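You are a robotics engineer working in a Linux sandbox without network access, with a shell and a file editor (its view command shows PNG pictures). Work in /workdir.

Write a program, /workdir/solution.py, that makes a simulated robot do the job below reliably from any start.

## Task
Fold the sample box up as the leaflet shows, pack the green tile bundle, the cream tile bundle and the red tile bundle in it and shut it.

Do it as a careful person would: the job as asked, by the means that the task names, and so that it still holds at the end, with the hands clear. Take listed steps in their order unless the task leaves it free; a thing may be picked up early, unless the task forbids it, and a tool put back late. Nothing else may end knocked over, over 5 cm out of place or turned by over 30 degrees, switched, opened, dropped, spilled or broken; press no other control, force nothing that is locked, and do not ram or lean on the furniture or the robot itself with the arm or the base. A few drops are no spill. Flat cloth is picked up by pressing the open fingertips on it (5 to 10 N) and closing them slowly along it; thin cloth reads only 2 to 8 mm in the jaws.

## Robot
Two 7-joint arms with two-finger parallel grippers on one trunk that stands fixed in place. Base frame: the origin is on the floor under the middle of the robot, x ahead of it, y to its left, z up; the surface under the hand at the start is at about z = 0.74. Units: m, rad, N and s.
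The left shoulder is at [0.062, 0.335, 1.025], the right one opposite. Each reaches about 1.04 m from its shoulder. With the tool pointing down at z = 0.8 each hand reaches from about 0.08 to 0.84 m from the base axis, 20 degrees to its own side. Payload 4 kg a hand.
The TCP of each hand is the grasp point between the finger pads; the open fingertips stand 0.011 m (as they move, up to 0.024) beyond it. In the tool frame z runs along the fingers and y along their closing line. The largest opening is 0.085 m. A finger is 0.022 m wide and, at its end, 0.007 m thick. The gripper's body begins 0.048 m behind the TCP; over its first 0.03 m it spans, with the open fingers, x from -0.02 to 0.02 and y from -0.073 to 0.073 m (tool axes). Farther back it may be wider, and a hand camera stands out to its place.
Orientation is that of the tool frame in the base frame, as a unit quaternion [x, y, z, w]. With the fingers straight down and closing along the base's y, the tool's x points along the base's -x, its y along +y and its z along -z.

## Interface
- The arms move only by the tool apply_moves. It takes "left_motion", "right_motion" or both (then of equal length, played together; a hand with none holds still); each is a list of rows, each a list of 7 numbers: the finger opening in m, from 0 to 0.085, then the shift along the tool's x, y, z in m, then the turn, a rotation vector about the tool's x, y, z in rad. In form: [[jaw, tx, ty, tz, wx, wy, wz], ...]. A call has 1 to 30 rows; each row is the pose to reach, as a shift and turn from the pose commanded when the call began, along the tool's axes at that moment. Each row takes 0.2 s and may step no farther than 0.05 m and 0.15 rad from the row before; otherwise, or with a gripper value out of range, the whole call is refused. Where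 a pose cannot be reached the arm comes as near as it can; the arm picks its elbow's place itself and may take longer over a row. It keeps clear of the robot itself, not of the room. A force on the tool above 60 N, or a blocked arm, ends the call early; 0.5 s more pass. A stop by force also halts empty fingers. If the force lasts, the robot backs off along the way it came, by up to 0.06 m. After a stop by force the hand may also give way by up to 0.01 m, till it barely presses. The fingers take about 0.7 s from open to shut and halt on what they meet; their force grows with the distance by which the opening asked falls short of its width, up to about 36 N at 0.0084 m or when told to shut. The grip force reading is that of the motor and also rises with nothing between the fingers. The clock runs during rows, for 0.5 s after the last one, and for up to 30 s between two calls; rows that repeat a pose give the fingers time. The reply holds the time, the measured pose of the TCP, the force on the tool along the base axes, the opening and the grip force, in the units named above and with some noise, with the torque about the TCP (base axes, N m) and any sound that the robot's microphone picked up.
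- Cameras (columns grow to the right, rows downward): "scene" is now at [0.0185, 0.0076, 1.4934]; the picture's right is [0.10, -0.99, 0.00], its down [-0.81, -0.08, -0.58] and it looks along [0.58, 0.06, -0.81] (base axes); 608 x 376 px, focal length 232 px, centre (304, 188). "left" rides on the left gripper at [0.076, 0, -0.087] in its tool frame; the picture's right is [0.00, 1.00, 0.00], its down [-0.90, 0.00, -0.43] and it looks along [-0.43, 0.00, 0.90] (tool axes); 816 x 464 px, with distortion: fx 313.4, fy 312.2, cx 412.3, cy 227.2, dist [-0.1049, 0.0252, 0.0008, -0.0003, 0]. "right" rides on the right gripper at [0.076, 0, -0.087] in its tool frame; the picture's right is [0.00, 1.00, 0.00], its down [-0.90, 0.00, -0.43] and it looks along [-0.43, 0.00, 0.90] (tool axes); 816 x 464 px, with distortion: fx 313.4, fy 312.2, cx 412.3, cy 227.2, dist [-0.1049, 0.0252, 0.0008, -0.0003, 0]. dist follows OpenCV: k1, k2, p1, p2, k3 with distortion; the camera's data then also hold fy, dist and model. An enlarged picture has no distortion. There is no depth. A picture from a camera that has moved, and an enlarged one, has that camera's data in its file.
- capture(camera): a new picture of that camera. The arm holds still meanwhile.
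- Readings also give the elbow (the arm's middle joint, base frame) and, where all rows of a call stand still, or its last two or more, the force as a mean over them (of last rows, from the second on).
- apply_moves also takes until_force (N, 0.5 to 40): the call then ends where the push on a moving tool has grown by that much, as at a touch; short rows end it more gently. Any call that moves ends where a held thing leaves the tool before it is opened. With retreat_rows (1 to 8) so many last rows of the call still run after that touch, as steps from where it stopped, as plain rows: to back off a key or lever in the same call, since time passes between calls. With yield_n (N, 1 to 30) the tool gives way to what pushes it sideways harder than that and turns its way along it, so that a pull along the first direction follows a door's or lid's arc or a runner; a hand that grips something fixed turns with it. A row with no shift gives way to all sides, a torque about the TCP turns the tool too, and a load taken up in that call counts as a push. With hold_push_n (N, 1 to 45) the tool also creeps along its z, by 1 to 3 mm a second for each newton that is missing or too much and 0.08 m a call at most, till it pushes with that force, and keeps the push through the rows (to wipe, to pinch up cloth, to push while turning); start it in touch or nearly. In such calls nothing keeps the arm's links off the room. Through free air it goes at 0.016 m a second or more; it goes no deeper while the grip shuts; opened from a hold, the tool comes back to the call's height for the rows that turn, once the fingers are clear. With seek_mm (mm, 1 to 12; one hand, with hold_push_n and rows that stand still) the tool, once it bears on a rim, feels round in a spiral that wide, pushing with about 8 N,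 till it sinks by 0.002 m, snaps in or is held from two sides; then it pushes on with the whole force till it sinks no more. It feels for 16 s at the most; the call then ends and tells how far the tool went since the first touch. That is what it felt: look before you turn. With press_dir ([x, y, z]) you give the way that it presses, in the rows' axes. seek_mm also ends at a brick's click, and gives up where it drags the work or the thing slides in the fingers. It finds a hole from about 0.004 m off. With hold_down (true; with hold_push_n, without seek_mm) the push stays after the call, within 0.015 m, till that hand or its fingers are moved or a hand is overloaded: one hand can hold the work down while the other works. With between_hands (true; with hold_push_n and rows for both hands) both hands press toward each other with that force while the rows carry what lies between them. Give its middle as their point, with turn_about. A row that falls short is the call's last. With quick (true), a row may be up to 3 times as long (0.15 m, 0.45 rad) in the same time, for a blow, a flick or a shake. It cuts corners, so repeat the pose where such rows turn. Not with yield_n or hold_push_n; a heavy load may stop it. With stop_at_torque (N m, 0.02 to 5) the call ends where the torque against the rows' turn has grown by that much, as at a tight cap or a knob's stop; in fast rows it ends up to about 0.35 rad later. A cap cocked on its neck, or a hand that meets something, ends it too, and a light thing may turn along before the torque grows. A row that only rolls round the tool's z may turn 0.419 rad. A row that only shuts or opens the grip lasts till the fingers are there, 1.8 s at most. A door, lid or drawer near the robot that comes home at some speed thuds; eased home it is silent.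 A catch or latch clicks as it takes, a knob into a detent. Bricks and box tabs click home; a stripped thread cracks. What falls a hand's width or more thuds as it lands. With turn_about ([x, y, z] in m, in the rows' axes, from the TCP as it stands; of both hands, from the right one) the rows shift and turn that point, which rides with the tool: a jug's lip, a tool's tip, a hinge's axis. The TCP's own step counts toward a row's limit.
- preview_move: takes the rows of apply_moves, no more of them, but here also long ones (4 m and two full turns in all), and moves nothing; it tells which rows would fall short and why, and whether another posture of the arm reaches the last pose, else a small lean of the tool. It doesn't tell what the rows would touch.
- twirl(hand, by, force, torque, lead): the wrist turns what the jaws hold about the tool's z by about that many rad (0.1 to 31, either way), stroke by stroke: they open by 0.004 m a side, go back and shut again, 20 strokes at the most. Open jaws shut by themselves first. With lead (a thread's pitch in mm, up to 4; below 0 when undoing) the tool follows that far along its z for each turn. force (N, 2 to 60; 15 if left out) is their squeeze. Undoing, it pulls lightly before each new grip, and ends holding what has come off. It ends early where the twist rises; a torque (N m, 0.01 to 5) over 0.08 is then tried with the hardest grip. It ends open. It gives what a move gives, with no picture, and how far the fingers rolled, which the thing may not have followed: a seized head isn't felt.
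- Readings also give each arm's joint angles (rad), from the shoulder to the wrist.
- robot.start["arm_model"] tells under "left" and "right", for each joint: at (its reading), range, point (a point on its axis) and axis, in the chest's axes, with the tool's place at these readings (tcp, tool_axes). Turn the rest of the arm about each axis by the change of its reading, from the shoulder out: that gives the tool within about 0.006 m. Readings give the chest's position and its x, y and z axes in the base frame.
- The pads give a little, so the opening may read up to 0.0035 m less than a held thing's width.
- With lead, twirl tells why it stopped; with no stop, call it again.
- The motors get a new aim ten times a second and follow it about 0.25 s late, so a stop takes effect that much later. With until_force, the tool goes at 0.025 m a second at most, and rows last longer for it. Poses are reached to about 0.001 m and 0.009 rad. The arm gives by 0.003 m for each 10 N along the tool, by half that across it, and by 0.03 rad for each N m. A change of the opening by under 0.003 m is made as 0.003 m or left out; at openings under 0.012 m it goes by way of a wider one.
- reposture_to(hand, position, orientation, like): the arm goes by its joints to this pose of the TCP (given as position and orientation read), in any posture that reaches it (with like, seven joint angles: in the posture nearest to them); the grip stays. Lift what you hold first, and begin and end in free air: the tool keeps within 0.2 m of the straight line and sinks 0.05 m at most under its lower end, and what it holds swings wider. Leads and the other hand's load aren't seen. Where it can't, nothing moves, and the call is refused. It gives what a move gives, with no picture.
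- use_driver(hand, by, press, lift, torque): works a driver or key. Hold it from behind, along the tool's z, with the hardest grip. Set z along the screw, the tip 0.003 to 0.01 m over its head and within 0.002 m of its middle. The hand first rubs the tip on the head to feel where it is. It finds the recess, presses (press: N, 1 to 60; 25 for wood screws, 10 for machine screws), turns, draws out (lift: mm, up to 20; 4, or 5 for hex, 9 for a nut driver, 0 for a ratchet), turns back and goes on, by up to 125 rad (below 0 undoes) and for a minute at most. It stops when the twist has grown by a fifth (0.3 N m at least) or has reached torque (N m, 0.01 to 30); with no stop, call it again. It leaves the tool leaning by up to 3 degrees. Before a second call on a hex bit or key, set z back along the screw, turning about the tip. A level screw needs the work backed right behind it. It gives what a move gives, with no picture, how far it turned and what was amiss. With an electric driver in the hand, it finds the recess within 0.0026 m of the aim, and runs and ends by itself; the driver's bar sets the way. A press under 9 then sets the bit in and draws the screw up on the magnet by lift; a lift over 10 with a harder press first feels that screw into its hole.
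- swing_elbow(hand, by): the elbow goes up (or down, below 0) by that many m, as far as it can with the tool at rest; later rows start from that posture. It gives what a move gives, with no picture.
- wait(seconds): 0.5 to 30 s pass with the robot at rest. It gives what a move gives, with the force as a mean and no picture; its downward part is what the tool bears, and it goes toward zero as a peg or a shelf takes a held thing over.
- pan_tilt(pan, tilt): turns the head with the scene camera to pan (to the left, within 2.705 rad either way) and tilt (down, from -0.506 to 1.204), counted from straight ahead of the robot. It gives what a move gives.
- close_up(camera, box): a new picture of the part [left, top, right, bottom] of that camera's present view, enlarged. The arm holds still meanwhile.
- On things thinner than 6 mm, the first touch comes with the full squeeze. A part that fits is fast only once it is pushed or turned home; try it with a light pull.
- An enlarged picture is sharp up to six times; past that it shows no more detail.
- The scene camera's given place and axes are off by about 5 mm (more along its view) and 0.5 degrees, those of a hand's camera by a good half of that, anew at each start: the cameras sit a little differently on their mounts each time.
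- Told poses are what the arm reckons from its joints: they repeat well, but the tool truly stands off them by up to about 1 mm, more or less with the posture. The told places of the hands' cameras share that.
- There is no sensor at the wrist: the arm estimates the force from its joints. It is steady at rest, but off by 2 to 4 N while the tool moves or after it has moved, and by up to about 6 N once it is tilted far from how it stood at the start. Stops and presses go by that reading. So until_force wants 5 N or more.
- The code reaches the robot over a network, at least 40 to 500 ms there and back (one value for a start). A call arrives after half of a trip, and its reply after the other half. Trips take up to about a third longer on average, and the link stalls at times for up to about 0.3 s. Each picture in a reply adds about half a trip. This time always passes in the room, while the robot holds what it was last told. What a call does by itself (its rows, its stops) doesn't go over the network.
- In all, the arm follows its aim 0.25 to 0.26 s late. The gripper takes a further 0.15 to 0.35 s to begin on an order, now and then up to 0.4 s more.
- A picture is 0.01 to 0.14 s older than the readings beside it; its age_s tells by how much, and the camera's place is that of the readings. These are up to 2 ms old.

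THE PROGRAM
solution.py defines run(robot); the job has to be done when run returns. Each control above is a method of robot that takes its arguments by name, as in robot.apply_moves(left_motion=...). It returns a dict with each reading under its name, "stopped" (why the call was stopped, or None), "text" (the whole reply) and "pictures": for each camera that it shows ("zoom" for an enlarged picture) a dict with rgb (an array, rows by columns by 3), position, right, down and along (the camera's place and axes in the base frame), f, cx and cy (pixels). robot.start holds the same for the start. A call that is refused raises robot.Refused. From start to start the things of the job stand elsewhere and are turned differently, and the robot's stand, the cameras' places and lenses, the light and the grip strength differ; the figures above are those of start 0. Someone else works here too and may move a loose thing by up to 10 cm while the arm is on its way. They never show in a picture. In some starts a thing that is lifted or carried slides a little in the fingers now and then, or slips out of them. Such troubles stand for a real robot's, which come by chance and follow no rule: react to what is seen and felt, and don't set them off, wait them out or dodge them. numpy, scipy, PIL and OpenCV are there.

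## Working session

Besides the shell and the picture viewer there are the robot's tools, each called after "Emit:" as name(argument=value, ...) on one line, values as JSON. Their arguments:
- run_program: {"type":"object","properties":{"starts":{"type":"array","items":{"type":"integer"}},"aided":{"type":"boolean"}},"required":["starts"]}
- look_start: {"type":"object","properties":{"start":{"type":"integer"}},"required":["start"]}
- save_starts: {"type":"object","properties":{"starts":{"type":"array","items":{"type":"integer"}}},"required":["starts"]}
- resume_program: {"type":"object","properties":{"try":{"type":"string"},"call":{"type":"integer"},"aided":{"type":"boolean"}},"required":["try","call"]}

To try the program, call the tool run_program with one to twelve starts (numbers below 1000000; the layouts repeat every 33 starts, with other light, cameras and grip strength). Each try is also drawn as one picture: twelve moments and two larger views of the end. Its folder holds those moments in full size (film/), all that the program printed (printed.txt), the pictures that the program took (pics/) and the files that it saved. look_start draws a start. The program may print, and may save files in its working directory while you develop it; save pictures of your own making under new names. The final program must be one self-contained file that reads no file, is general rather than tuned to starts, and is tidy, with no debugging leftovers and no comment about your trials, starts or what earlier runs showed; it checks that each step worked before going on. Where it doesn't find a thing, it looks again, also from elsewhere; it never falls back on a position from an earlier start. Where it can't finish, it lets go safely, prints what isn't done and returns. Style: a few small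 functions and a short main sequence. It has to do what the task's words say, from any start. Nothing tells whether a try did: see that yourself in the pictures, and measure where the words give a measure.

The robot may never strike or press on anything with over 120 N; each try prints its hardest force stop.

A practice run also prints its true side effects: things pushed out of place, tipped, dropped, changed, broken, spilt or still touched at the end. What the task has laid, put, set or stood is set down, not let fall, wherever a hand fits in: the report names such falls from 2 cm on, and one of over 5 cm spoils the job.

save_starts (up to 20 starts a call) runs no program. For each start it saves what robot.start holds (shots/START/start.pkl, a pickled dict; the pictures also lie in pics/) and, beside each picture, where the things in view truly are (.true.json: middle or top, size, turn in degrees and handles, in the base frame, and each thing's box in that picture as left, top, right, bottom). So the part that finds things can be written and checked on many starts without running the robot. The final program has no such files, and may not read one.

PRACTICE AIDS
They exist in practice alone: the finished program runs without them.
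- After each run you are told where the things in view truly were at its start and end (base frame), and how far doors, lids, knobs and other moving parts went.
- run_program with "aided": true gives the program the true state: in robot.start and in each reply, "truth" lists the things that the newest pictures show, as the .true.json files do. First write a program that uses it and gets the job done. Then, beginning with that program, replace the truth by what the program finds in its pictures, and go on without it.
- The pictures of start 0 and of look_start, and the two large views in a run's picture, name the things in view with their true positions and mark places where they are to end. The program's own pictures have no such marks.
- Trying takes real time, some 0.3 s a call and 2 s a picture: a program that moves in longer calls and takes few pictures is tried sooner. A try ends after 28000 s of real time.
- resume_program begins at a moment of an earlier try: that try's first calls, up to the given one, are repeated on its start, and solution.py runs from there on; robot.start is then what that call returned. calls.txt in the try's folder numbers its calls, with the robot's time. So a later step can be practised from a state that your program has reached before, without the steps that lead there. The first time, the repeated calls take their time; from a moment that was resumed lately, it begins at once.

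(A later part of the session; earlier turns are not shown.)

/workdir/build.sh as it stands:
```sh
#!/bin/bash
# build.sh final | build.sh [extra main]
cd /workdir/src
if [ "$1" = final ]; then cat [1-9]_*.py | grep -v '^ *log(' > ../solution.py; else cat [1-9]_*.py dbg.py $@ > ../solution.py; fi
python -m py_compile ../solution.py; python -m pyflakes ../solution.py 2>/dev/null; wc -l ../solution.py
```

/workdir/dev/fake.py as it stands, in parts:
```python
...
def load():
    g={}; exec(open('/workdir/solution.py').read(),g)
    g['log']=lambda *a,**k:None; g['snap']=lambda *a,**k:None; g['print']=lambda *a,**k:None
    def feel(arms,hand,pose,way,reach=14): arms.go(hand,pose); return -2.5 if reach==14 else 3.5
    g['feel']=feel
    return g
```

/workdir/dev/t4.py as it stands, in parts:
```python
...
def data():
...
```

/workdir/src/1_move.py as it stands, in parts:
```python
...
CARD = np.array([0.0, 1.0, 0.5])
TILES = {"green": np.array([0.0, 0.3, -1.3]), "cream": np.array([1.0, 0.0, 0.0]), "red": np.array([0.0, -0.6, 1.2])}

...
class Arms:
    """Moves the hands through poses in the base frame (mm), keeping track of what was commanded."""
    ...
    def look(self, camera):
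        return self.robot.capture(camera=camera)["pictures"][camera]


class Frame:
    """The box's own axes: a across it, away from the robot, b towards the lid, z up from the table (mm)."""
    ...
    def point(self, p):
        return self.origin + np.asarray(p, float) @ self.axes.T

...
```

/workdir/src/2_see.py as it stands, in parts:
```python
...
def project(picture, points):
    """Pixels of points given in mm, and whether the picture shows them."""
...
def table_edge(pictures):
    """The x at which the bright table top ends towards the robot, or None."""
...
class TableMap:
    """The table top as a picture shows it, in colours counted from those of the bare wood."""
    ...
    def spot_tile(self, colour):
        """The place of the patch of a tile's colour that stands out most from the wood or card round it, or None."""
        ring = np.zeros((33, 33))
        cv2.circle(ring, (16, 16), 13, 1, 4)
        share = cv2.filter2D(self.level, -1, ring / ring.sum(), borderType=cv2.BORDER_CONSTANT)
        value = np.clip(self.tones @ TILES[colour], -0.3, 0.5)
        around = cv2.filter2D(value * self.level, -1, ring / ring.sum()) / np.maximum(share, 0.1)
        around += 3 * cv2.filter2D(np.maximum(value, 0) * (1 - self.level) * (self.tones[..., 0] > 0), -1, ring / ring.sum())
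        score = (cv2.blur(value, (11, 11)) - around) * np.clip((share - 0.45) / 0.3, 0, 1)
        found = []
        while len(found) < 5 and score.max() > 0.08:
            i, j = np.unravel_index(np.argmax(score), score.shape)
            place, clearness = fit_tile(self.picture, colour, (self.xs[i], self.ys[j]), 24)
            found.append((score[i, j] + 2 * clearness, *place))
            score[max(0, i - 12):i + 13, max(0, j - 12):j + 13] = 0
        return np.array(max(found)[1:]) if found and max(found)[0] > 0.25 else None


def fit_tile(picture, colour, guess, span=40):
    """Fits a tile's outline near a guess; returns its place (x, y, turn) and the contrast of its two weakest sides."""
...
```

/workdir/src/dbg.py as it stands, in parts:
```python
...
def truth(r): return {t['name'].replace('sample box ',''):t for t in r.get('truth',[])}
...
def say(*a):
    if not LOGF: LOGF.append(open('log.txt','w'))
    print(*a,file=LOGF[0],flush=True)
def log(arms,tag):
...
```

```bash
cd /workdir; cat >> dev/t6.py <<'EOF'
R={}
orig=S.fit_tile
for name,pic,T in cases:
    e=S.table_edge([pic])
    if e is None: continue
    M=S.TableMap(pic,e)
    for c in S.TILES:
        q=[np.array(t['centre'])*1000 for t in T if t['name'].startswith(c)]
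        def spy(picture,colour,guess,span):
            pl,cl=orig(picture,colour,guess,span)
            fr=sys._getframe(1).f_locals
            ok=bool(q) and np.linalg.norm(pl[:2]-q[0][:2])<28
            R.setdefault((c,ok,name.startswith('shots')),[]).append((fr['score'][fr['i'],fr['j']],cl,fr['share'][fr['i'],fr['j']]))
            return pl,cl
        S.fit_tile=spy; M.spot_tile(c)
np.set_printoptions(precision=2)
for k in sorted(R): v=np.array(R[k]); print(k,len(v),'min',v.min(0),'p20',np.percentile(v,20,0),'max',v.max(0), 'sum',(v[:,0]+2*v[:,1]).min().round(2),(v[:,0]+2*v[:,1]).max().round(2))
EOF
python dev/t6.py | tail -12; python - <<'EOF'
import pickle
from PIL import Image
p=pickle.load(open('/workdir/runs/040_start1/look_0495.8_scene.pkl','rb'))[0]['rgb']
Image.fromarray(p).crop((120,40,500,280)).resize((1140,720),Image.LANCZOS).save('/tmp/a.png')
EOF
```

```text
shots/18/start.pkl  cream wrong[972. 229.] vs [798. 365. 749.]
44
('cream', np.False_, False) 78 min [ 0.08 -0.01  0.62] p20 [0.11 0.03 0.69] max [0.26 0.18 0.99] sum 0.09 0.51
('cream', np.False_, True) 49 min [ 0.08 -0.    0.57] p20 [0.09 0.03 0.69] max [0.27 0.18 1.  ] sum 0.08 0.57
('cream', np.True_, False) 15 min [0.27 0.29 0.99] p20 [0.27 0.3  1.  ] max [0.33 0.36 1.  ] sum 0.86 1.03
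('cream', np.True_, True) 22 min [0.2  0.14 0.68] p20 [0.3  0.28 1.  ] max [0.35 0.37 1.  ] sum 0.47 1.03
('green', np.False_, False) 2 min [0.08 0.01 1.  ] p20 [0.08 0.01 1.  ] max [0.09 0.01 1.  ] sum 0.1 0.11
('green', np.False_, True) 2 min [0.09 0.02 0.8 ] p20 [0.09 0.02 0.84] max [0.1  0.04 1.  ] sum 0.13 0.18
('green', np.True_, False) 15 min [0.15 0.03 0.98] p20 [0.17 0.05 1.  ] max [0.23 0.17 1.  ] sum 0.21 0.56
('green', np.True_, True) 23 min [0.14 0.04 0.84] p20 [0.18 0.05 0.99] max [0.22 0.21 1.  ] sum 0.26 0.64
('red', np.True_, False) 21 min [0.08 0.09 0.82] p20 [0.11 0.15 0.85] max [0.26 0.28 1.  ] sum 0.4 0.76
('red', np.True_, True) 28 min [0.11 0.08 0.76] p20 [0.17 0.16 0.84] max [0.28 0.28 1.  ] sum 0.41 0.77
```

View /tmp/a.png

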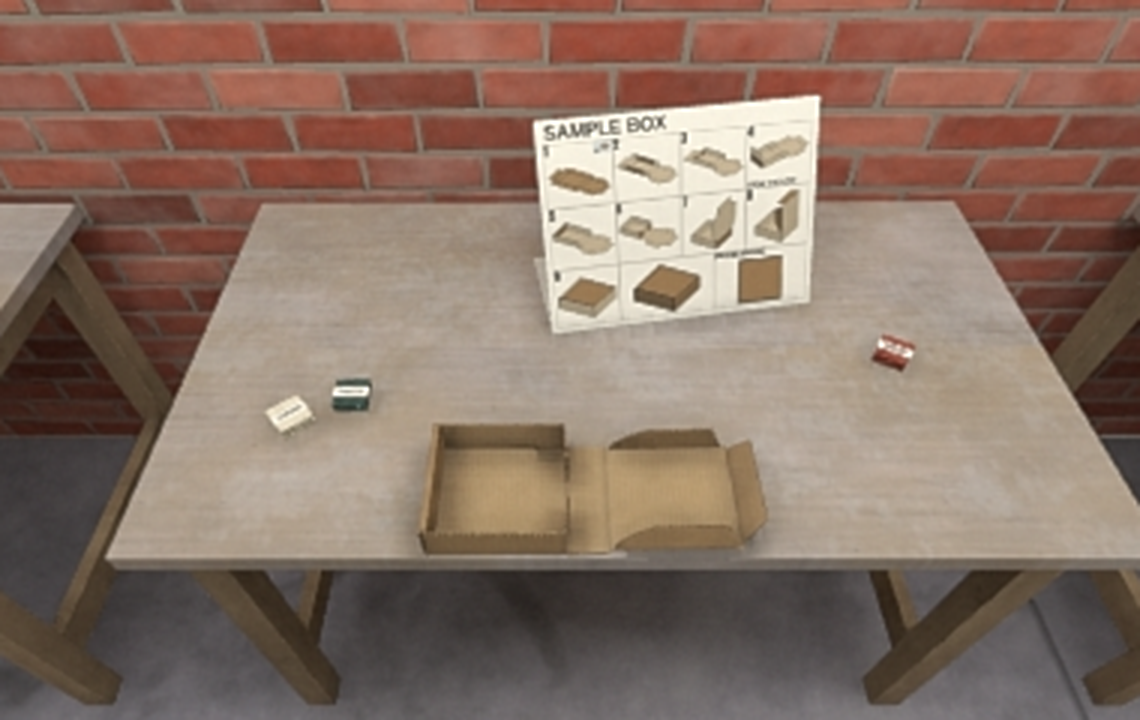

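```bash
cd /workdir; python - <<'EOF'
p='src/1_move.py'; s=open(p).read()
s=s.replace('"green": np.array([0.0, 0.3, -1.3]), "cream": np.array([1.0, 0.0, 0.0])','"green": np.array([0.0, 0.45, -2.0]), "cream": np.array([0.5, 0.0, 0.0])'); open(p,'w').write(s)
p='src/2_see.py'; s=open(p).read()
s=s.replace("max(found)[0] > 0.25","max(found)[0] > 0.28").replace("score.max() > 0.08","score.max() > 0.07"); open(p,'w').write(s)
EOF
./build.sh; python dev/t6.py
cat > dev/t7.py <<'EOF'
import sys; sys.path.insert(0,'/workdir/dev')
from t4 import *
D=data(); rng=np.random.default_rng(0); np.set_printoptions(precision=2)
for c in S.TILES:
    P=[]
    for f,pic,cc,p,yaw in D:
        u,v,_=S.project(pic,p[None])
        if cc==c and abs(u[0]-412)<25:
            pl,a=S.fit_tile(pic,c,p[:2]+rng.uniform(-15,15,2)); P.append((a,np.linalg.norm(pl[:2]-p[:2]),np.degrees(abs((pl[2]-yaw+np.pi/4)%(np.pi/2)-np.pi/4))))
    print(c,len(P),np.min(P,0),np.max(P,0))
EOF
python dev/t7.py
```

```text
1199 ../solution.py
040_start12/look_0643.5_scene.pkl  cream wrong[863.8 -13. ] vs [489.  93. 752.]
shots/18/start.pkl  cream missed[798. 365.]
shots/6/start.pkl  cream missed[812. 347.]
44
('cream', np.False_, False) 44 min [ 0.07 -0.    0.67] p20 [0.12 0.01 0.78] max [0.13 0.09 0.88] sum 0.11 0.3
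('cream', np.False_, True) 24 min [0.1  0.01 0.74] p20 [0.11 0.04 0.84] max [0.14 0.09 0.88] sum 0.13 0.29
('cream', np.True_, False) 15 min [0.14 0.14 0.99] p20 [0.14 0.15 1.  ] max [0.16 0.19 1.  ] sum 0.43 0.53
('cream', np.True_, True) 22 min [0.1  0.04 0.68] p20 [0.15 0.14 1.  ] max [0.17 0.19 1.  ] sum 0.18 0.53
('green', np.False_, False) 15 min [0.07 0.   0.8 ] p20 [0.07 0.01 0.81] max [0.13 0.05 1.  ] sum 0.08 0.22
('green', np.False_, True) 19 min [0.07 0.02 0.75] p20 [0.08 0.03 0.87] max [0.16 0.06 1.  ] sum 0.13 0.28
('green', np.True_, False) 17 min [0.1  0.05 0.98] p20 [0.24 0.06 1.  ] max [0.34 0.25 1.  ] sum 0.2 0.84
('green', np.True_, True) 23 min [0.21 0.05 0.84] p20 [0.27 0.09 0.99] max [0.33 0.32 1.  ] sum 0.37 0.98
('red', np.True_, False) 21 min [0.08 0.09 0.82] p20 [0.11 0.15 0.85] max [0.26 0.28 1.  ] sum 0.4 0.76
('red', np.True_, True) 28 min [0.11 0.08 0.76] p20 [0.17 0.16 0.84] max [0.28 0.28 1.  ] sum 0.41 0.77
green 38 [0.24 1.01 0.  ] [0.4  7.99 1.72]
cream 17 [0.16 0.28 0.  ] [0.36 5.38 0.59]
red 15 [0.19 0.7  0.  ] [0.31 5.75 0.57]
```

```bash
cd /workdir; sed -i 's/max(found)\[0\] > 0.28/max(found)[0] > 0.32/' src/2_see.py; ./build.sh
cat > dev/sum.sh <<'EOF'
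#!/bin/bash
# sum.sh NNN : short digest of each log of a batch
for d in /workdir/runs/$1_*; do echo "== $(basename $d): $(tail -1 $d/printed.txt | cut -c1-90)"
grep -hE "felt|carry|grasped (3|5|6|7)|squeez|short|slope|!|side:|ear:|flap in|slid" $d/log.txt | sed -E 's/the commanded.*//; s/@\[[^]]*\]//g; s/ F[0-9]+\/[0-9]+//; s/stopped in row//; s/the held thing left the tool/left/; s/slid (\([^)]*\)).*/\1/; s/^ *//; s/ +/ /g; s/^[0-9]+ //; s/ [LR][BF]E=-[0-9]+//g' | cut -c1-80 | tr '\n' '|'; echo; done
EOF
chmod +x dev/sum.sh
```

```text
1199 ../solution.py
```

Emit:
run_program(starts=[3,4,6,8,9,10,11,13], aided=true)

```text
start 3: the program ran to its end; ended at 694 s after 249 calls; force stops 0; side effects: none; picture: runs/041_start3/film.png
truly, at the start (base frame, m): sample box middle [0.668, 0.13, 0.741], turned 157.0 degrees; green tile bundle middle [0.704, 0.44, 0.749], turned -3.0 degrees; sample box inside top [0.667, 0.129, 0.743], turned 157.0 degrees; cream tile bundle middle [0.838, 0.299, 0.749], turned 130.0 degrees; red tile bundle middle [0.552, -0.32, 0.749], turned -48.0 degrees; sample box lid flap middle [0.544, -0.167, 0.741], turned to 0.0 degrees (shut 90.0, open 0.0); sample box lid middle [0.584, -0.072, 0.741], turned to 0.0 degrees (shut 90.0, open 0.0); sample box right lid wing middle [0.493, -0.038, 0.741], turned to 0.0 degrees (shut 90.0, open 0.0); sample box right front ear middle [0.612, 0.275, 0.741], turned to -0.0 degrees (shut 90.0, open 0.0); sample box left lid wing middle [0.672, -0.112, 0.741], turned to 0.0 degrees (shut 90.0, open 0.0); sample box right side middle [0.569, 0.171, 0.741], turned to -0.0 degrees (shut 90.0, open 0.0); sample box back wall middle [0.625, 0.027, 0.741], turned to -0.0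 degrees (shut 90.0, open 0.0); sample box right back ear middle [0.526, 0.068, 0.741], turned to 0.0 degrees (shut 90.0, open 0.0); sample box left back ear middle [0.724, -0.014, 0.741], turned to 0.0 degrees (shut 90.0, open 0.0); sample box front wall middle [0.711, 0.234, 0.741], turned to -0.0 degrees (shut 90.0, open 0.0); sample box wall top middle [0.722, 0.261, 0.741], turned to -0.0 degrees (shut 90.0, open 0.0)
truly, at the end (base frame, m): sample box middle [0.517, 0.072, 0.741], turned 180.0 degrees; green tile bundle middle [0.549, 0.094, 0.752], turned 1.0 degrees; sample box inside top [0.517, 0.07, 0.743], turned 180.0 degrees; cream tile bundle middle [0.489, 0.093, 0.752], turned 90.0 degrees
truly, parts that move: sample box lid flap turns from 90 (shut) to 0 (open) degrees: 0 at the start, 0 to 100.4 on the way, 85.6 at the end; sample box lid turns from 90 (shut) to 0 (open) degrees: 0 at the start, -2.8 to 94.2 on the way, 94.2 at the end; sample box right lid wing turns from 90 (shut) to 0 (open) degrees: 0 at the start, -0.2 to 162.8 on the way, 95.2 at the end; sample box right front ear turns from 90 (shut) to 0 (open) degrees: -0 at the start, -31.7 to 146.3 on the way, 89.6 at the end; sample box left lid wing turns from 90 (shut) to 0 (open) degrees: 0 at the start, 0 to 158.8 on the way, 94.6 at the end; sample box right side turns from 90 (shut) to 0 (open) degrees: -0 at the start, -0.3 to 147.6 on the way, 89.5 at the end; sample box back wall turns from 90 (shut) to 0 (open) degrees: -0 at the start, -1.7 to 90.5 on the way, 87.7 at the end; sample box right back ear turns from 90 (shut) to 0 (open) degrees: 0 at the start, -31.6 to 145.8 on the way, 89.4 at the end
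The box is folded, packed and shut.

start 4: the program ran to its end; ended at 656 s after 251 calls; force stops 0; side effects: none; picture: runs/041_start4/film.png
truly, at the start (base frame, m): sample box middle [0.542, 0.135, 0.741], turned 170.0 degrees; green tile bundle middle [0.569, 0.418, 0.749], turned 132.0 degrees; sample box inside top [0.541, 0.133, 0.743], turned 170.0 degrees; cream tile bundle middle [0.633, 0.523, 0.749], turned 109.0 degrees; red tile bundle middle [0.621, -0.32, 0.749], turned -107.0 degrees; sample box lid middle [0.503, -0.081, 0.741], turned to 0.0 degrees (shut 90.0, open 0.0); sample box left lid wing middle [0.598, -0.101, 0.741], turned to 0.0 degrees (shut 90.0, open 0.0); sample box lid flap middle [0.486, -0.182, 0.741], turned to 0.0 degrees (shut 90.0, open 0.0); sample box back wall middle [0.522, 0.025, 0.741], turned to -0.0 degrees (shut 90.0, open 0.0); sample box right lid wing middle [0.407, -0.067, 0.741], turned to 0.0 degrees (shut 90.0, open 0.0); sample box left back ear middle [0.628, 0.006, 0.741], turned to 0.0 degrees (shut 90.0, open 0.0); sample box right back ear middle [0.417, 0.044, 0.741], turned to 0.0 degrees (shut 90.0, open 0.0); sample box right front ear middle [0.456, 0.265, 0.741], turned to -0.0 degrees (shut 90.0, open 0.0); sample box left side middle [0.647, 0.116, 0.741], turned to -0.0 degrees (shut 90.0, open 0.0); sample box inner wall middle [0.571, 0.302, 0.741], turned to -0.0 degrees (shut 90.0, open 0.0); sample box wall top middle [0.566, 0.274, 0.741], turned to -0.0 degrees (shut 90.0, open 0.0)
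truly, at the end (base frame, m): sample box middle [0.473, 0.071, 0.741], turned 180.0 degrees; green tile bundle middle [0.501, 0.093, 0.752], turned 91.0 degrees; sample box inside top [0.473, 0.07, 0.743], turned 180.0 degrees; cream tile bundle middle [0.44, 0.092, 0.752], turned 90.0 degrees
truly, parts that move: sample box lid turns from 90 (shut) to 0 (open) degrees: 0 at the start, -2.5 to 94.2 on the way, 94.2 at the end; sample box left lid wing turns from 90 (shut) to 0 (open) degrees: 0 at the start, -0.1 to 156.8 on the way, 93 at the end; sample box lid flap turns from 90 (shut) to 0 (open) degrees: 0 at the start, -0.1 to 100.3 on the way, 85.5 at the end; sample box back wall turns from 90 (shut) to 0 (open) degrees: -0 at the start, -1.7 to 90.5 on the way, 87.7 at the end; sample box right lid wing turns from 90 (shut) to 0 (open) degrees: 0 at the start, 0 to 159.4 on the way, 94.5 at the end; sample box left back ear turns from 90 (shut) to 0 (open) degrees: 0 at the start, -27.9 to 144.7 on the way, 89.4 at the end; sample box right back ear turns from 90 (shut) to 0 (open) degrees: 0 at the start, -31 to 146.4 on the way, 89.4 at the end; sample box right front ear turns from 90 (shut) to 0 (open) degrees: -0 at the start, -31.1 to 148.4 on the way, 89.6 at the end
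The box is folded, packed and shut.

start 6: the program ran to its end; ended at 625 s after 258 calls; force stops 0; side effects: none; picture: runs/041_start6/film.png
truly, at the start (base frame, m): sample box middle [0.6, 0.118, 0.741], turned -167.0 degrees; green tile bundle middle [0.602, 0.345, 0.749], turned -165.0 degrees; sample box inside top [0.601, 0.116, 0.743], turned -167.0 degrees; cream tile bundle middle [0.812, 0.347, 0.749], turned 64.0 degrees; red tile bundle middle [0.645, -0.297, 0.749], turned 133.0 degrees; sample box right front ear middle [0.471, 0.204, 0.741], turned to -0.0 degrees (shut 90.0, open 0.0); sample box inner wall middle [0.563, 0.283, 0.741], turned to -0.0 degrees (shut 90.0, open 0.0); sample box wall top middle [0.57, 0.256, 0.741], turned to -0.0 degrees (shut 90.0, open 0.0); sample box front wall middle [0.576, 0.227, 0.741], turned to -0.0 degrees (shut 90.0, open 0.0); sample box right side middle [0.496, 0.095, 0.741], turned to -0.0 degrees (shut 90.0, open 0.0); sample box right back ear middle [0.52, -0.015, 0.741], turned to 0.0 degrees (shut 90.0, open 0.0); sample box right lid wing middle [0.554, -0.121, 0.741], turned to 0.0 degrees (shut 90.0, open 0.0); sample box left front ear middle [0.68, 0.251, 0.741], turned to -0.0 degrees (shut 90.0, open 0.0); sample box lid middle [0.648, -0.096, 0.741], turned to 0.0 degrees (shut 90.0, open 0.0); sample box back wall middle [0.625, 0.008, 0.741], turned to -0.0 degrees (shut 90.0, open 0.0); sample box left side middle [0.705, 0.141, 0.741], turned to -0.0 degrees (shut 90.0, open 0.0)
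truly, at the end (base frame, m): sample box middle [0.518, 0.07, 0.741], turned -180.0 degrees; green tile bundle middle [0.546, 0.092, 0.752], turned -179.0 degrees; sample box inside top [0.518, 0.068, 0.743], turned -180.0 degrees; cream tile bundle middle [0.486, 0.091, 0.752], turned 90.0 degrees
truly, parts that move: sample box right front ear turns from 90 (shut) to 0 (open) degrees: -0 at the start, -29.8 to 151.5 on the way, 89.6 at the end; sample box inner wall turns from 90 (shut) to 0 (open) degrees: -0 at the start, -0 to 108.2 on the way, 96.9 at the end; sample box wall top turns from 90 (shut) to 0 (open) degrees: -0 at the start, -0 to 98.2 on the way, 82.3 at the end; sample box front wall turns from 90 (shut) to 0 (open) degrees: -0 at the start, -0 to 90.6 on the way, 89.5 at the end; sample box right side turns from 90 (shut) to 0 (open) degrees: -0 at the start, -0 to 147.2 on the way, 90 at the end; sample box right back ear turns from 90 (shut) to 0 (open) degrees: 0 at the start, -29.8 to 147 on the way, 89.5 at the end; sample box right lid wing turns from 90 (shut) to 0 (open) degrees: 0 at the start, -0.1 to 159.9 on the way, 94.8 at the end; sample box left front ear turns from 90 (shut) to 0 (open) degrees: -0 at the start, -27.9 to 147.4 on the way, 89.6 at the end
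The box is folded, packed and shut.

start 8: the program ran to its end; ended at 757 s after 262 calls; force stops 0; side effects: none; picture: runs/041_start8/film.png
truly, at the start (base frame, m): sample box middle [0.601, 0.153, 0.741], turned 172.0 degrees; green tile bundle middle [0.595, 0.399, 0.749], turned 60.0 degrees; sample box inside top [0.601, 0.151, 0.743], turned 172.0 degrees; cream tile bundle middle [0.787, 0.341, 0.749], turned 2.0 degrees; red tile bundle middle [0.587, -0.241, 0.749], turned -177.0 degrees; sample box right front ear middle [0.51, 0.278, 0.741], turned to -0.0 degrees (shut 90.0, open 0.0); sample box right lid wing middle [0.476, -0.055, 0.741], turned to 0.0 degrees (shut 90.0, open 0.0); sample box right back ear middle [0.48, 0.056, 0.741], turned to 0.0 degrees (shut 90.0, open 0.0); sample box inner wall middle [0.623, 0.321, 0.741], turned to -0.0 degrees (shut 90.0, open 0.0); sample box wall top middle [0.62, 0.293, 0.741], turned to -0.0 degrees (shut 90.0, open 0.0); sample box front wall middle [0.616, 0.264, 0.741], turned to -0.0 degrees (shut 90.0, open 0.0); sample box lid middle [0.572, -0.065, 0.741], turned to 0.0 degrees (shut 90.0, open 0.0); sample box back wall middle [0.586, 0.041, 0.741], turned to -0.0 degrees (shut 90.0, open 0.0); sample box right side middle [0.495, 0.167, 0.741], turned to -0.0 degrees (shut 90.0, open 0.0); sample box lid flap middle [0.558, -0.166, 0.741], turned to 0.0 degrees (shut 90.0, open 0.0); sample box left front ear middle [0.722, 0.25, 0.741], turned to -0.0 degrees (shut 90.0, open 0.0)
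truly, at the end (base frame, m): sample box middle [0.526, 0.072, 0.741], turned -180.0 degrees; green tile bundle middle [0.558, 0.094, 0.752], turned 90.0 degrees; sample box inside top [0.526, 0.07, 0.743], turned -180.0 degrees; cream tile bundle middle [0.497, 0.093, 0.752], turned 0.0 degrees
truly, parts that move: sample box right front ear turns from 90 (shut) to 0 (open) degrees: -0 at the start, -29.1 to 142.2 on the way, 89.6 at the end; sample box right lid wing turns from 90 (shut) to 0 (open) degrees: 0 at the start, 0 to 160.1 on the way, 94.6 at the end; sample box right back ear turns from 90 (shut) to 0 (open) degrees: 0 at the start, -29 to 146.5 on the way, 89.4 at the end; sample box inner wall turns from 90 (shut) to 0 (open) degrees: -0 at the start, -0 to 108.3 on the way, 96.9 at the end; sample box wall top turns from 90 (shut) to 0 (open) degrees: -0 at the start, -0.1 to 98.2 on the way, 82.2 at the end; sample box front wall turns from 90 (shut) to 0 (open) degrees: -0 at the start, -0 to 90.6 on the way, 89.5 at the end; sample box lid turns from 90 (shut) to 0 (open) degrees: 0 at the start, -2.5 to 93.1 on the way, 93.1 at the end; sample box back wall turns from 90 (shut) to 0 (open) degrees: -0 at the start, -1.8 to 90.5 on the way, 87.6 at the end
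The box is folded, packed and shut.

start 9: the program ran to its end; ended at 740 s after 254 calls; force stops 0; side effects: none; picture: runs/041_start9/film.png
truly, at the start (base frame, m): sample box middle [0.615, 0.164, 0.741], turned 150.0 degrees; green tile bundle middle [0.575, 0.473, 0.749], turned -165.0 degrees; sample box inside top [0.614, 0.163, 0.743], turned 150.0 degrees; cream tile bundle middle [0.818, 0.434, 0.749], turned 18.0 degrees; red tile bundle middle [0.68, -0.299, 0.749], turned -90.0 degrees; sample box left lid wing middle [0.589, -0.077, 0.741], turned to 0.0 degrees (shut 90.0, open 0.0); sample box lid flap middle [0.455, -0.115, 0.741], turned to 0.0 degrees (shut 90.0, open 0.0); sample box lid middle [0.506, -0.026, 0.741], turned to 0.0 degrees (shut 90.0, open 0.0); sample box right lid wing middle [0.42, 0.019, 0.741], turned to 0.0 degrees (shut 90.0, open 0.0); sample box left back ear middle [0.652, 0.014, 0.741], turned to 0.0 degrees (shut 90.0, open 0.0); sample box back wall middle [0.559, 0.067, 0.741], turned to -0.0 degrees (shut 90.0, open 0.0); sample box right front ear middle [0.578, 0.315, 0.741], turned to -0.0 degrees (shut 90.0, open 0.0); sample box right back ear middle [0.467, 0.12, 0.741], turned to 0.0 degrees (shut 90.0, open 0.0); sample box inner wall middle [0.699, 0.312, 0.741], turned to -0.0 degrees (shut 90.0, open 0.0); sample box wall top middle [0.685, 0.287, 0.741], turned to -0.0 degrees (shut 90.0, open 0.0); sample box left side middle [0.708, 0.111, 0.741], turned to -0.0 degrees (shut 90.0, open 0.0)
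truly, at the end (base frame, m): sample box middle [0.518, 0.071, 0.741], turned -180.0 degrees; green tile bundle middle [0.552, 0.093, 0.752], turned -180.0 degrees; sample box inside top [0.518, 0.069, 0.743], turned -180.0 degrees; cream tile bundle middle [0.492, 0.093, 0.752], turned 0.0 degrees
truly, parts that move: sample box left lid wing turns from 90 (shut) to 0 (open) degrees: 0 at the start, 0 to 161.1 on the way, 95.6 at the end; sample box lid flap turns from 90 (shut) to 0 (open) degrees: 0 at the start, -0.1 to 100 on the way, 85.6 at the end; sample box lid turns from 90 (shut) to 0 (open) degrees: 0 at the start, -2.1 to 94.2 on the way, 94.2 at the end; sample box right lid wing turns from 90 (shut) to 0 (open) degrees: 0 at the start, -0.1 to 162.4 on the way, 94.9 at the end; sample box left back ear turns from 90 (shut) to 0 (open) degrees: 0 at the start, -27.9 to 147.3 on the way, 89.4 at the end; sample box back wall turns from 90 (shut) to 0 (open) degrees: -0 at the start, -0 to 90.5 on the way, 87.7 at the end; sample box right front ear turns from 90 (shut) to 0 (open) degrees: -0 at the start, -28.5 to 147.6 on the way, 89.6 at the end; sample box right back ear turns from 90 (shut) to 0 (open) degrees: 0 at the start, -28.4 to 145.5 on the way, 89.4 at the end
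The box is folded, packed and shut.

start 10: the program ran to its end; ended at 637 s after 260 calls; force stops 0; side effects: none; picture: runs/041_start10/film.png
truly, at the start (base frame, m): sample box middle [0.615, 0.172, 0.741], turned 161.0 degrees; green tile bundle middle [0.621, 0.427, 0.749], turned -96.0 degrees; sample box inside top [0.615, 0.17, 0.743], turned 161.0 degrees; cream tile bundle middle [0.865, 0.385, 0.749], turned -114.0 degrees; red tile bundle middle [0.624, -0.317, 0.749], turned 103.0 degrees; sample box right lid wing middle [0.453, -0.008, 0.741], turned to 0.0 degrees (shut 90.0, open 0.0); sample box lid middle [0.546, -0.036, 0.741], turned to 0.0 degrees (shut 90.0, open 0.0); sample box lid flap middle [0.513, -0.133, 0.741], turned to 0.0 degrees (shut 90.0, open 0.0); sample box right front ear middle [0.55, 0.313, 0.741], turned to -0.0 degrees (shut 90.0, open 0.0); sample box right back ear middle [0.478, 0.1, 0.741], turned to 0.0 degrees (shut 90.0, open 0.0); sample box back wall middle [0.58, 0.065, 0.741], turned to -0.0 degrees (shut 90.0, open 0.0); sample box inner wall middle [0.67, 0.333, 0.741], turned to -0.0 degrees (shut 90.0, open 0.0); sample box wall top middle [0.661, 0.306, 0.741], turned to -0.0 degrees (shut 90.0, open 0.0); sample box left lid wing middle [0.636, -0.07, 0.741], turned to 0.0 degrees (shut 90.0, open 0.0); sample box front wall middle [0.651, 0.278, 0.741], turned to -0.0 degrees (shut 90.0, open 0.0); sample box right side middle [0.514, 0.206, 0.741], turned to -0.0 degrees (shut 90.0, open 0.0)
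truly, at the end (base frame, m): sample box middle [0.528, 0.072, 0.741], turned -180.0 degrees; green tile bundle middle [0.56, 0.093, 0.752], turned -90.0 degrees; sample box inside top [0.528, 0.07, 0.743], turned -180.0 degrees; cream tile bundle middle [0.5, 0.093, 0.752], turned -90.0 degrees
truly, parts that move: sample box right lid wing turns from 90 (shut) to 0 (open) degrees: 0 at the start, 0 to 161 on the way, 94.9 at the end; sample box lid turns from 90 (shut) to 0 (open) degrees: 0 at the start, -2.3 to 94.2 on the way, 94.2 at the end; sample box lid flap turns from 90 (shut) to 0 (open) degrees: 0 at the start, 0 to 100 on the way, 85.6 at the end; sample box right front ear turns from 90 (shut) to 0 (open) degrees: -0 at the start, -28 to 146.6 on the way, 89.6 at the end; sample box right back ear turns from 90 (shut) to 0 (open) degrees: 0 at the start, -27.9 to 144.2 on the way, 89.5 at the end; sample box back wall turns from 90 (shut) to 0 (open) degrees: -0 at the start, -1.8 to 90.5 on the way, 87.6 at the end; sample box inner wall turns from 90 (shut) to 0 (open) degrees: -0 at the start, -0 to 107.9 on the way, 95.9 at the end; sample box wall top turns from 90 (shut) to 0 (open) degrees: -0 at the start, -0.1 to 98.2 on the way, 83.2 at the end
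The box is folded, packed and shut.

start 11: the program ran to its end; ended at 649 s after 260 calls; force stops 0; side effects: none; picture: runs/041_start11/film.png
truly, at the start (base frame, m): sample box middle [0.601, 0.094, 0.741], turned 148.0 degrees; green tile bundle middle [0.533, 0.421, 0.749], turned 76.0 degrees; sample box inside top [0.6, 0.093, 0.743], turned 148.0 degrees; cream tile bundle middle [0.628, 0.457, 0.749], turned 1.0 degrees; red tile bundle middle [0.512, -0.313, 0.749], turned -17.0 degrees; sample box right front ear middle [0.571, 0.247, 0.741], turned to -0.0 degrees (shut 90.0, open 0.0); sample box lid middle [0.483, -0.091, 0.741], turned to -0.0 degrees (shut 90.0, open 0.0); sample box right lid wing middle [0.4, -0.041, 0.741], turned to 0.0 degrees (shut 90.0, open 0.0); sample box lid flap middle [0.428, -0.177, 0.741], turned to 0.0 degrees (shut 90.0, open 0.0); sample box back wall middle [0.541, 0.0, 0.741], turned to -0.0 degrees (shut 90.0, open 0.0); sample box right back ear middle [0.451, 0.058, 0.741], turned to 0.0 degrees (shut 90.0, open 0.0); sample box left lid wing middle [0.563, -0.145, 0.741], turned to 0.0 degrees (shut 90.0, open 0.0); sample box right side middle [0.511, 0.152, 0.741], turned to 0.0 degrees (shut 90.0, open 0.0); sample box inner wall middle [0.692, 0.238, 0.741], turned to -0.0 degrees (shut 90.0, open 0.0); sample box wall top middle [0.677, 0.214, 0.741], turned to -0.0 degrees (shut 90.0, open 0.0); sample box front wall middle [0.661, 0.189, 0.741], turned to -0.0 degrees (shut 90.0, open 0.0)
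truly, at the end (base frame, m): sample box middle [0.521, 0.072, 0.741], turned -180.0 degrees; green tile bundle middle [0.549, 0.093, 0.752], turned 91.0 degrees; sample box inside top [0.521, 0.07, 0.743], turned -180.0 degrees; cream tile bundle middle [0.489, 0.092, 0.752], turned 1.0 degrees
truly, parts that move: sample box right front ear turns from 90 (shut) to 0 (open) degrees: -0 at the start, -27.9 to 146.4 on the way, 89.6 at the end; sample box lid turns from 90 (shut) to 0 (open) degrees: -0 at the start, -2.1 to 93.8 on the way, 93.8 at the end; sample box right lid wing turns from 90 (shut) to 0 (open) degrees: 0 at the start, 0 to 159.1 on the way, 94.4 at the end; sample box lid flap turns from 90 (shut) to 0 (open) degrees: 0 at the start, 0 to 101.3 on the way, 85.9 at the end; sample box back wall turns from 90 (shut) to 0 (open) degrees: -0 at the start, -0 to 90.5 on the way, 87.6 at the end; sample box right back ear turns from 90 (shut) to 0 (open) degrees: 0 at the start, -27.9 to 145.4 on the way, 89.4 at the end; sample box left lid wing turns from 90 (shut) to 0 (open) degrees: 0 at the start, -0.2 to 156.1 on the way, 92.5 at the end; sample box right side turns from 90 (shut) to 0 (open) degrees: 0 at the start, -0.1 to 146.6 on the way, 89.6 at the end
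The box is folded, packed and shut.

start 13: the program ran to its end; ended at 655 s after 266 calls; force stops 0; side effects: none; picture: runs/041_start13/film.png
truly, at the start (base frame, m): sample box middle [0.645, 0.161, 0.741], turned 144.0 degrees; green tile bundle middle [0.623, 0.442, 0.749], turned 153.0 degrees; sample box inside top [0.644, 0.16, 0.743], turned 144.0 degrees; cream tile bundle middle [0.772, 0.403, 0.749], turned 24.0 degrees; red tile bundle middle [0.54, -0.28, 0.749], turned 57.0 degrees; sample box lid flap middle [0.454, -0.098, 0.741], turned to 0.0 degrees (shut 90.0, open 0.0); sample box lid middle [0.515, -0.015, 0.741], turned to 0.0 degrees (shut 90.0, open 0.0); sample box right lid wing middle [0.435, 0.039, 0.741], turned to 0.0 degrees (shut 90.0, open 0.0); sample box left lid wing middle [0.591, -0.075, 0.741], turned to 0.0 degrees (shut 90.0, open 0.0); sample box right front ear middle [0.625, 0.315, 0.741], turned to -0.0 degrees (shut 90.0, open 0.0); sample box back wall middle [0.578, 0.071, 0.741], turned to -0.0 degrees (shut 90.0, open 0.0); sample box right side middle [0.559, 0.225, 0.741], turned to -0.0 degrees (shut 90.0, open 0.0); sample box right back ear middle [0.492, 0.135, 0.741], turned to 0.0 degrees (shut 90.0, open 0.0); sample box left back ear middle [0.665, 0.008, 0.741], turned to 0.0 degrees (shut 90.0, open 0.0); sample box front wall middle [0.711, 0.252, 0.741], turned to -0.0 degrees (shut 90.0, open 0.0); sample box wall top middle [0.729, 0.275, 0.741], turned to -0.0 degrees (shut 90.0, open 0.0)
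truly, at the end (base frame, m): sample box middle [0.52, 0.071, 0.741], turned 180.0 degrees; green tile bundle middle [0.55, 0.094, 0.752], turned -180.0 degrees; sample box inside top [0.52, 0.069, 0.743], turned 180.0 degrees; cream tile bundle middle [0.488, 0.093, 0.752], turned 0.0 degrees
truly, parts that move: sample box lid flap turns from 90 (shut) to 0 (open) degrees: 0 at the start, 0 to 99.9 on the way, 85.7 at the end; sample box lid turns from 90 (shut) to 0 (open) degrees: 0 at the start, -2 to 94.1 on the way, 94.1 at the end; sample box right lid wing turns from 90 (shut) to 0 (open) degrees: 0 at the start, 0 to 160.7 on the way, 94.7 at the end; sample box left lid wing turns from 90 (shut) to 0 (open) degrees: 0 at the start, 0 to 156.8 on the way, 93.4 at the end; sample box right front ear turns from 90 (shut) to 0 (open) degrees: -0 at the start, -27.9 to 147 on the way, 89.6 at the end; sample box back wall turns from 90 (shut) to 0 (open) degrees: -0 at the start, -0 to 90.5 on the way, 87.8 at the end; sample box right side turns from 90 (shut) to 0 (open) degrees: -0 at the start, -0.3 to 146.6 on the way, 89.5 at the end; sample box right back ear turns from 90 (shut) to 0 (open) degrees: 0 at the start, -27.9 to 145.8 on the way, 89.4 at the end
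The box is folded, packed and shut.
```

```bash
cd /workdir; dev/sum.sh 041; grep -hE "^[0-9]+ (green|cream|red) \[" runs/041_*/log.txt | awk '{print $2,$NF}' | head -0; python - <<'EOF'
import pickle,glob
from PIL import Image
im=Image.new('RGB',(1500,900))
for k,d in enumerate(sorted(glob.glob('/workdir/runs/041_*'))[:6]):
    f=sorted(glob.glob(d+'/look_*scene.pkl'))[-1]
    p=Image.fromarray(pickle.load(open(f,'rb'))[0]['rgb']).crop((230,145,330,235)).resize((500,450),Image.LANCZOS)
    im.paste(p,(500*(k%3),450*(k//3)))
im.save('/tmp/a.png')
EOF
```

```text
== 041_start10: The box is folded, packed and shut.
(1, -1)|(1, 1)|felt 1.7:|felt 6.1:|side: RS=87 |side: LS=87 |ear: LFE=86|ear: RFE=86|squeezed 9.2: IW=108 WT=72|ear: LBE=87|ear: RBE=86|flap in: LID=80 FL=98|lid 85 short 1.0: BW=88 LID=86 FL=92|lid 93 short 0.9: LID=94 FL=86|shut, slope 1.0:|
== 041_start11: The box is folded, packed and shut.
(1, -1)|(1, 1)|felt 1.4:|felt 5.7:|side: RS=87|side: LS=87|ear: LFE=85|ear: RFE=86|squeezed 9.1: IW=108 RFE=90 WT=72 |ear: LBE=84|ear: RBE=86|! 544 1 (right hand): the force on the tool changed by as much as was asked; |flap in: BW=86 LID=78 FL=101|lid 85 short 3.1: BW=90 LID=81 FL=69 |lid 93 short 8.4: FL=62|flap in: BW=89 LID=77 FL=101|! 625 1 (right hand): left; |lid 85 short 0.9: BW=87 LID=86 FL=91 |lid 93 short 0.6: LID=94 FL=86|shut, slope 0.0:|
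== 041_start13: The box is folded, packed and shut.
(1, -1)|(1, 1)|felt 0.4:|felt 4.9:|side: RS=87|side: LS=87|ear: LFE=85|ear: RFE=88|! 270 2 (left hand): left; |! 273 3 (left hand): left; |squeezed 9.3: IW=108 WT=72|ear: LBE=85|ear: RBE=86|flap in: LID=80|lid 85 short 0.8: BW=89 LID=84 FL=94|lid 93 short 0.3: LID=93 FL=87|shut, slope 0.0:|
== 041_start3: The box is folded, packed and shut.
(1, -1)|(1, 1)|felt 1.2:|felt 5.8:|side: RS=88|side: LS=87 |ear: LFE=86|ear: RFE=86|squeezed 9.2: IW=108 WT=72|ear: LBE=88 |ear: RBE=87|! 543 1 (left hand): the force on the tool changed by as much as was asked; |! 569 1 (left hand): the force on the tool changed by as much as was asked; |! 597 1 (right hand): the force on the tool changed by as much as was asked; |flap in: LID=80 FL=100|lid 85 short 1.2: BW=87 LID=87 FL=91|lid 93 short 1.3: LID=94 FL=86|shut, slope -2.0:|
== 041_start4: The box is folded, packed and shut.
(1, -1)|(1, -1)|(1, 1)|felt 1.8:|felt 5.7:|side: RS=88 |side: LS=87 |ear: LFE=83|ear: RFE=88|squeezed 9.4: IW=108 WT=72|ear: LBE=86|ear: RBE=87|flap in: LID=79|lid 85 short 8.2: BW=88 FL=92|flap in: LID=80 FL=99|lid 85 short 1.2: BW=88 LID=85 FL=92|lid 93 short 0.7: LID=94 FL=86|shut, slope 0.0:|
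== 041_start6: The box is folded, packed and shut.
(-1, 1)|(1, 1)|felt 4.9:|felt 4.1:|side: RS=88 |side: LS=87|ear: LFE=87|ear: RFE=90|squeezed 9.7: IW=108 RFE=90 WT=72|ear: LBE=86|ear: RBE=87|! 601 6 (right hand): left; |flap in: LID=81|lid 85 short 1.6: LID=85 FL=92 |lid 93 short 1.5: BW=88 LID=93 FL=87|shut, slope -2.0: |
== 041_start8: The box is folded, packed and shut.
(1, -1)|(1, 1)|felt 6.6:|felt 6.1:|side: RS=88 |side: LS=86|ear: LFE=84|ear: RFE=84|squeezed 9.2: IW=108 WT=72 |ear: LBE=87|ear: RBE=87|flap in: LID=79|lid 85 short 2.0: LID=83 FL=94|lid 93 short 1.4: LID=93 FL=87|shut, slope 1.0:|
== 041_start9: The box is folded, packed and shut.
(1, -1)|(1, -1)|(1, 1)|felt 1.9:|felt 5.9:|side: RS=88|side: LS=87|ear: LFE=87|ear: RFE=87|squeezed 9.1: IW=108 WT=72|ear: LBE=87|ear: RBE=86|! 608 1 (left hand): the force on the tool changed by as much as was asked; |flap in: BW=86 LID=80 FL=99|lid 85 short 0.6: LID=88 FL=90|lid 93 short 1.5: LID=94 FL=86|shut, slope -2.0:|
```

View /tmp/a.png

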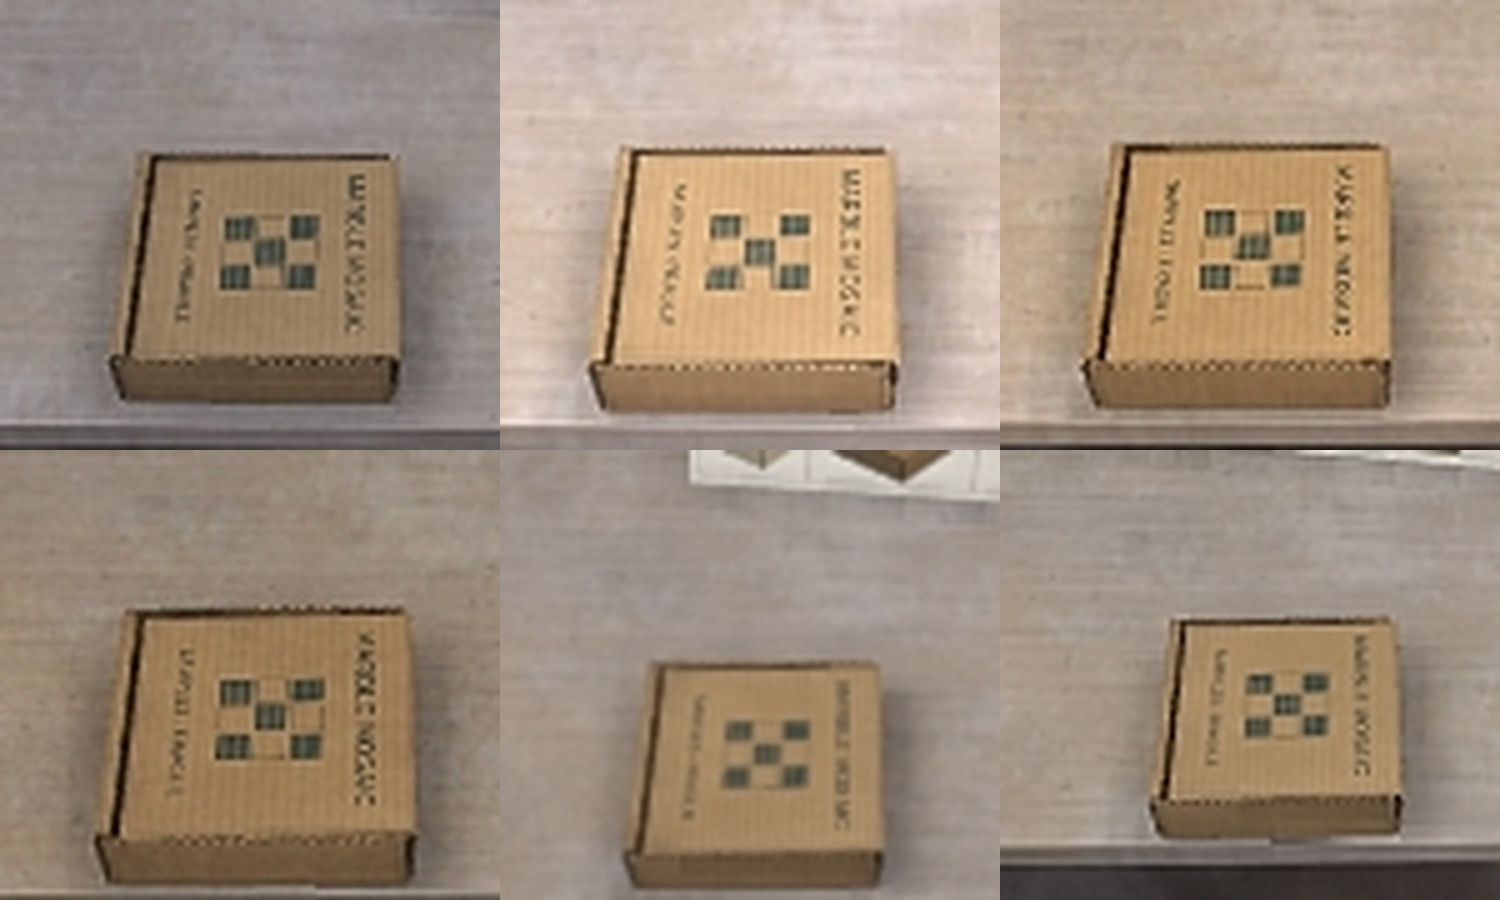

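```bash
cd /workdir; for s in 4 11 9; do sed -n '/lid raised/,$p' runs/041_start$s/log.txt | cut -c1-110; grep "@\[" runs/041_start$s/log.txt | grep -oE " @\[[^]]*\]" | tail -2; done; awk '$2>615 && $2<632' runs/041_start4/calls.txt; grep -E "felt|slid" runs/041_start4/log.txt
```

```text
590 lid raised:
599 lid up: BW=72 LID=5
605 lid over: BW=90 LBE=90 LID=53 RBE=90
612 flap bent: BW=86 LID=67 FL=100
614 flap in: LID=79
618 lid 85 short 8.2: BW=88 FL=92 F4/13
628 flap bent: BW=85 LID=70 FL=97
630 flap in: LID=80 FL=99
633 lid 85 short 1.2: BW=88 LID=85 FL=92
636 lid 93 short 0.7: LID=94 FL=86
655 shut, slope 0.0:
 @[472  69 -91   4]
 @[472  70 -91   0]
584 lid raised:
593 lid up: BW=71 LID=6
599 lid over: BW=90 LBE=90 LID=52 RBE=90
606 flap bent: BW=84 LID=68 FL=99
608 flap in: BW=86 LID=78 FL=101
611 lid 85 short 3.1: BW=90 LID=81 FL=69 @[521  69 -90   0]
612 lid 93 short 8.4: FL=62 F7/12
622 flap bent: BW=86 LID=69 FL=90 cream@[489  89 752]
624 flap in: BW=89 LID=77 FL=101
   ! 625 stopped in row 1 (right hand): the held thing left the tool; the commanded pose is now the measured o
628 lid 85 short 0.9: BW=87 LID=86 FL=91 @[521  72 -90   0]
630 lid 93 short 0.6: LID=94 FL=86
649 shut, slope 0.0:
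 @[521  69 -90   0]
 @[521  72 -90   0]
684 lid raised: @[518  71 -90   0]
694 lid up: BW=72 LID=5
701 lid over: BW=90 LBE=90 LID=54 RBE=90
708 flap bent: BW=85 LID=70 FL=97
710 flap in: BW=86 LID=80 FL=99
715 lid 85 short 0.6: LID=88 FL=90
717 lid 93 short 1.5: LID=94 FL=86
738 shut, slope -2.0:
 @[516  70 -90   0]
 @[518  71 -90   0]
235 616.5 s apply_moves
236 617.9 s apply_moves
237 620.7 s apply_moves
238 622.0 s apply_moves
239 624.1 s apply_moves
240 628.0 s apply_moves
241 630.0 s apply_moves
47 slid (1, -1) [515.4  70.   -1.6]: @[526 111 -94   0]
60 slid (1, -1) [515.5  70.   -1.6]: @[518  70 -90   0]
71 slid (1, 1) [469.   70.   -1.6]: @[469  70 -90   0]
86 felt 1.8: F16/6
112 felt 5.7: F20/8
```

```bash
cd /workdir; cat > src/x1.py <<'EOF'
def run(robot):
    from PIL import Image
    arms=Arms(robot); box=Frame(472,70,-np.pi/2)
    log(arms,'start'); say(robot.start['text'])
    say({k:round(t['now'],1) for k,t in truth(robot.start).items() if 'now' in t})
    ims=[arms.look('left')['rgb'],arms.look('right')['rgb']]
    sc=arms.look('scene'); u,v,_=project(sc,box.point([[0,0,50]]))
    z=robot.close_up(camera='scene',box=[int(u[0])-50,int(v[0])-40,int(u[0])+50,int(v[0])+30])['pictures']['zoom']['rgb']
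    im=Image.new('RGB',(1632,464+z.shape[0]))
    for k,a in enumerate(ims): im.paste(Image.fromarray(a),(816*k,0))
    im.paste(Image.fromarray(z),(0,464)); im.save('mine.png')
EOF
./build.sh x1.py
```

```text
1210 ../solution.py
```

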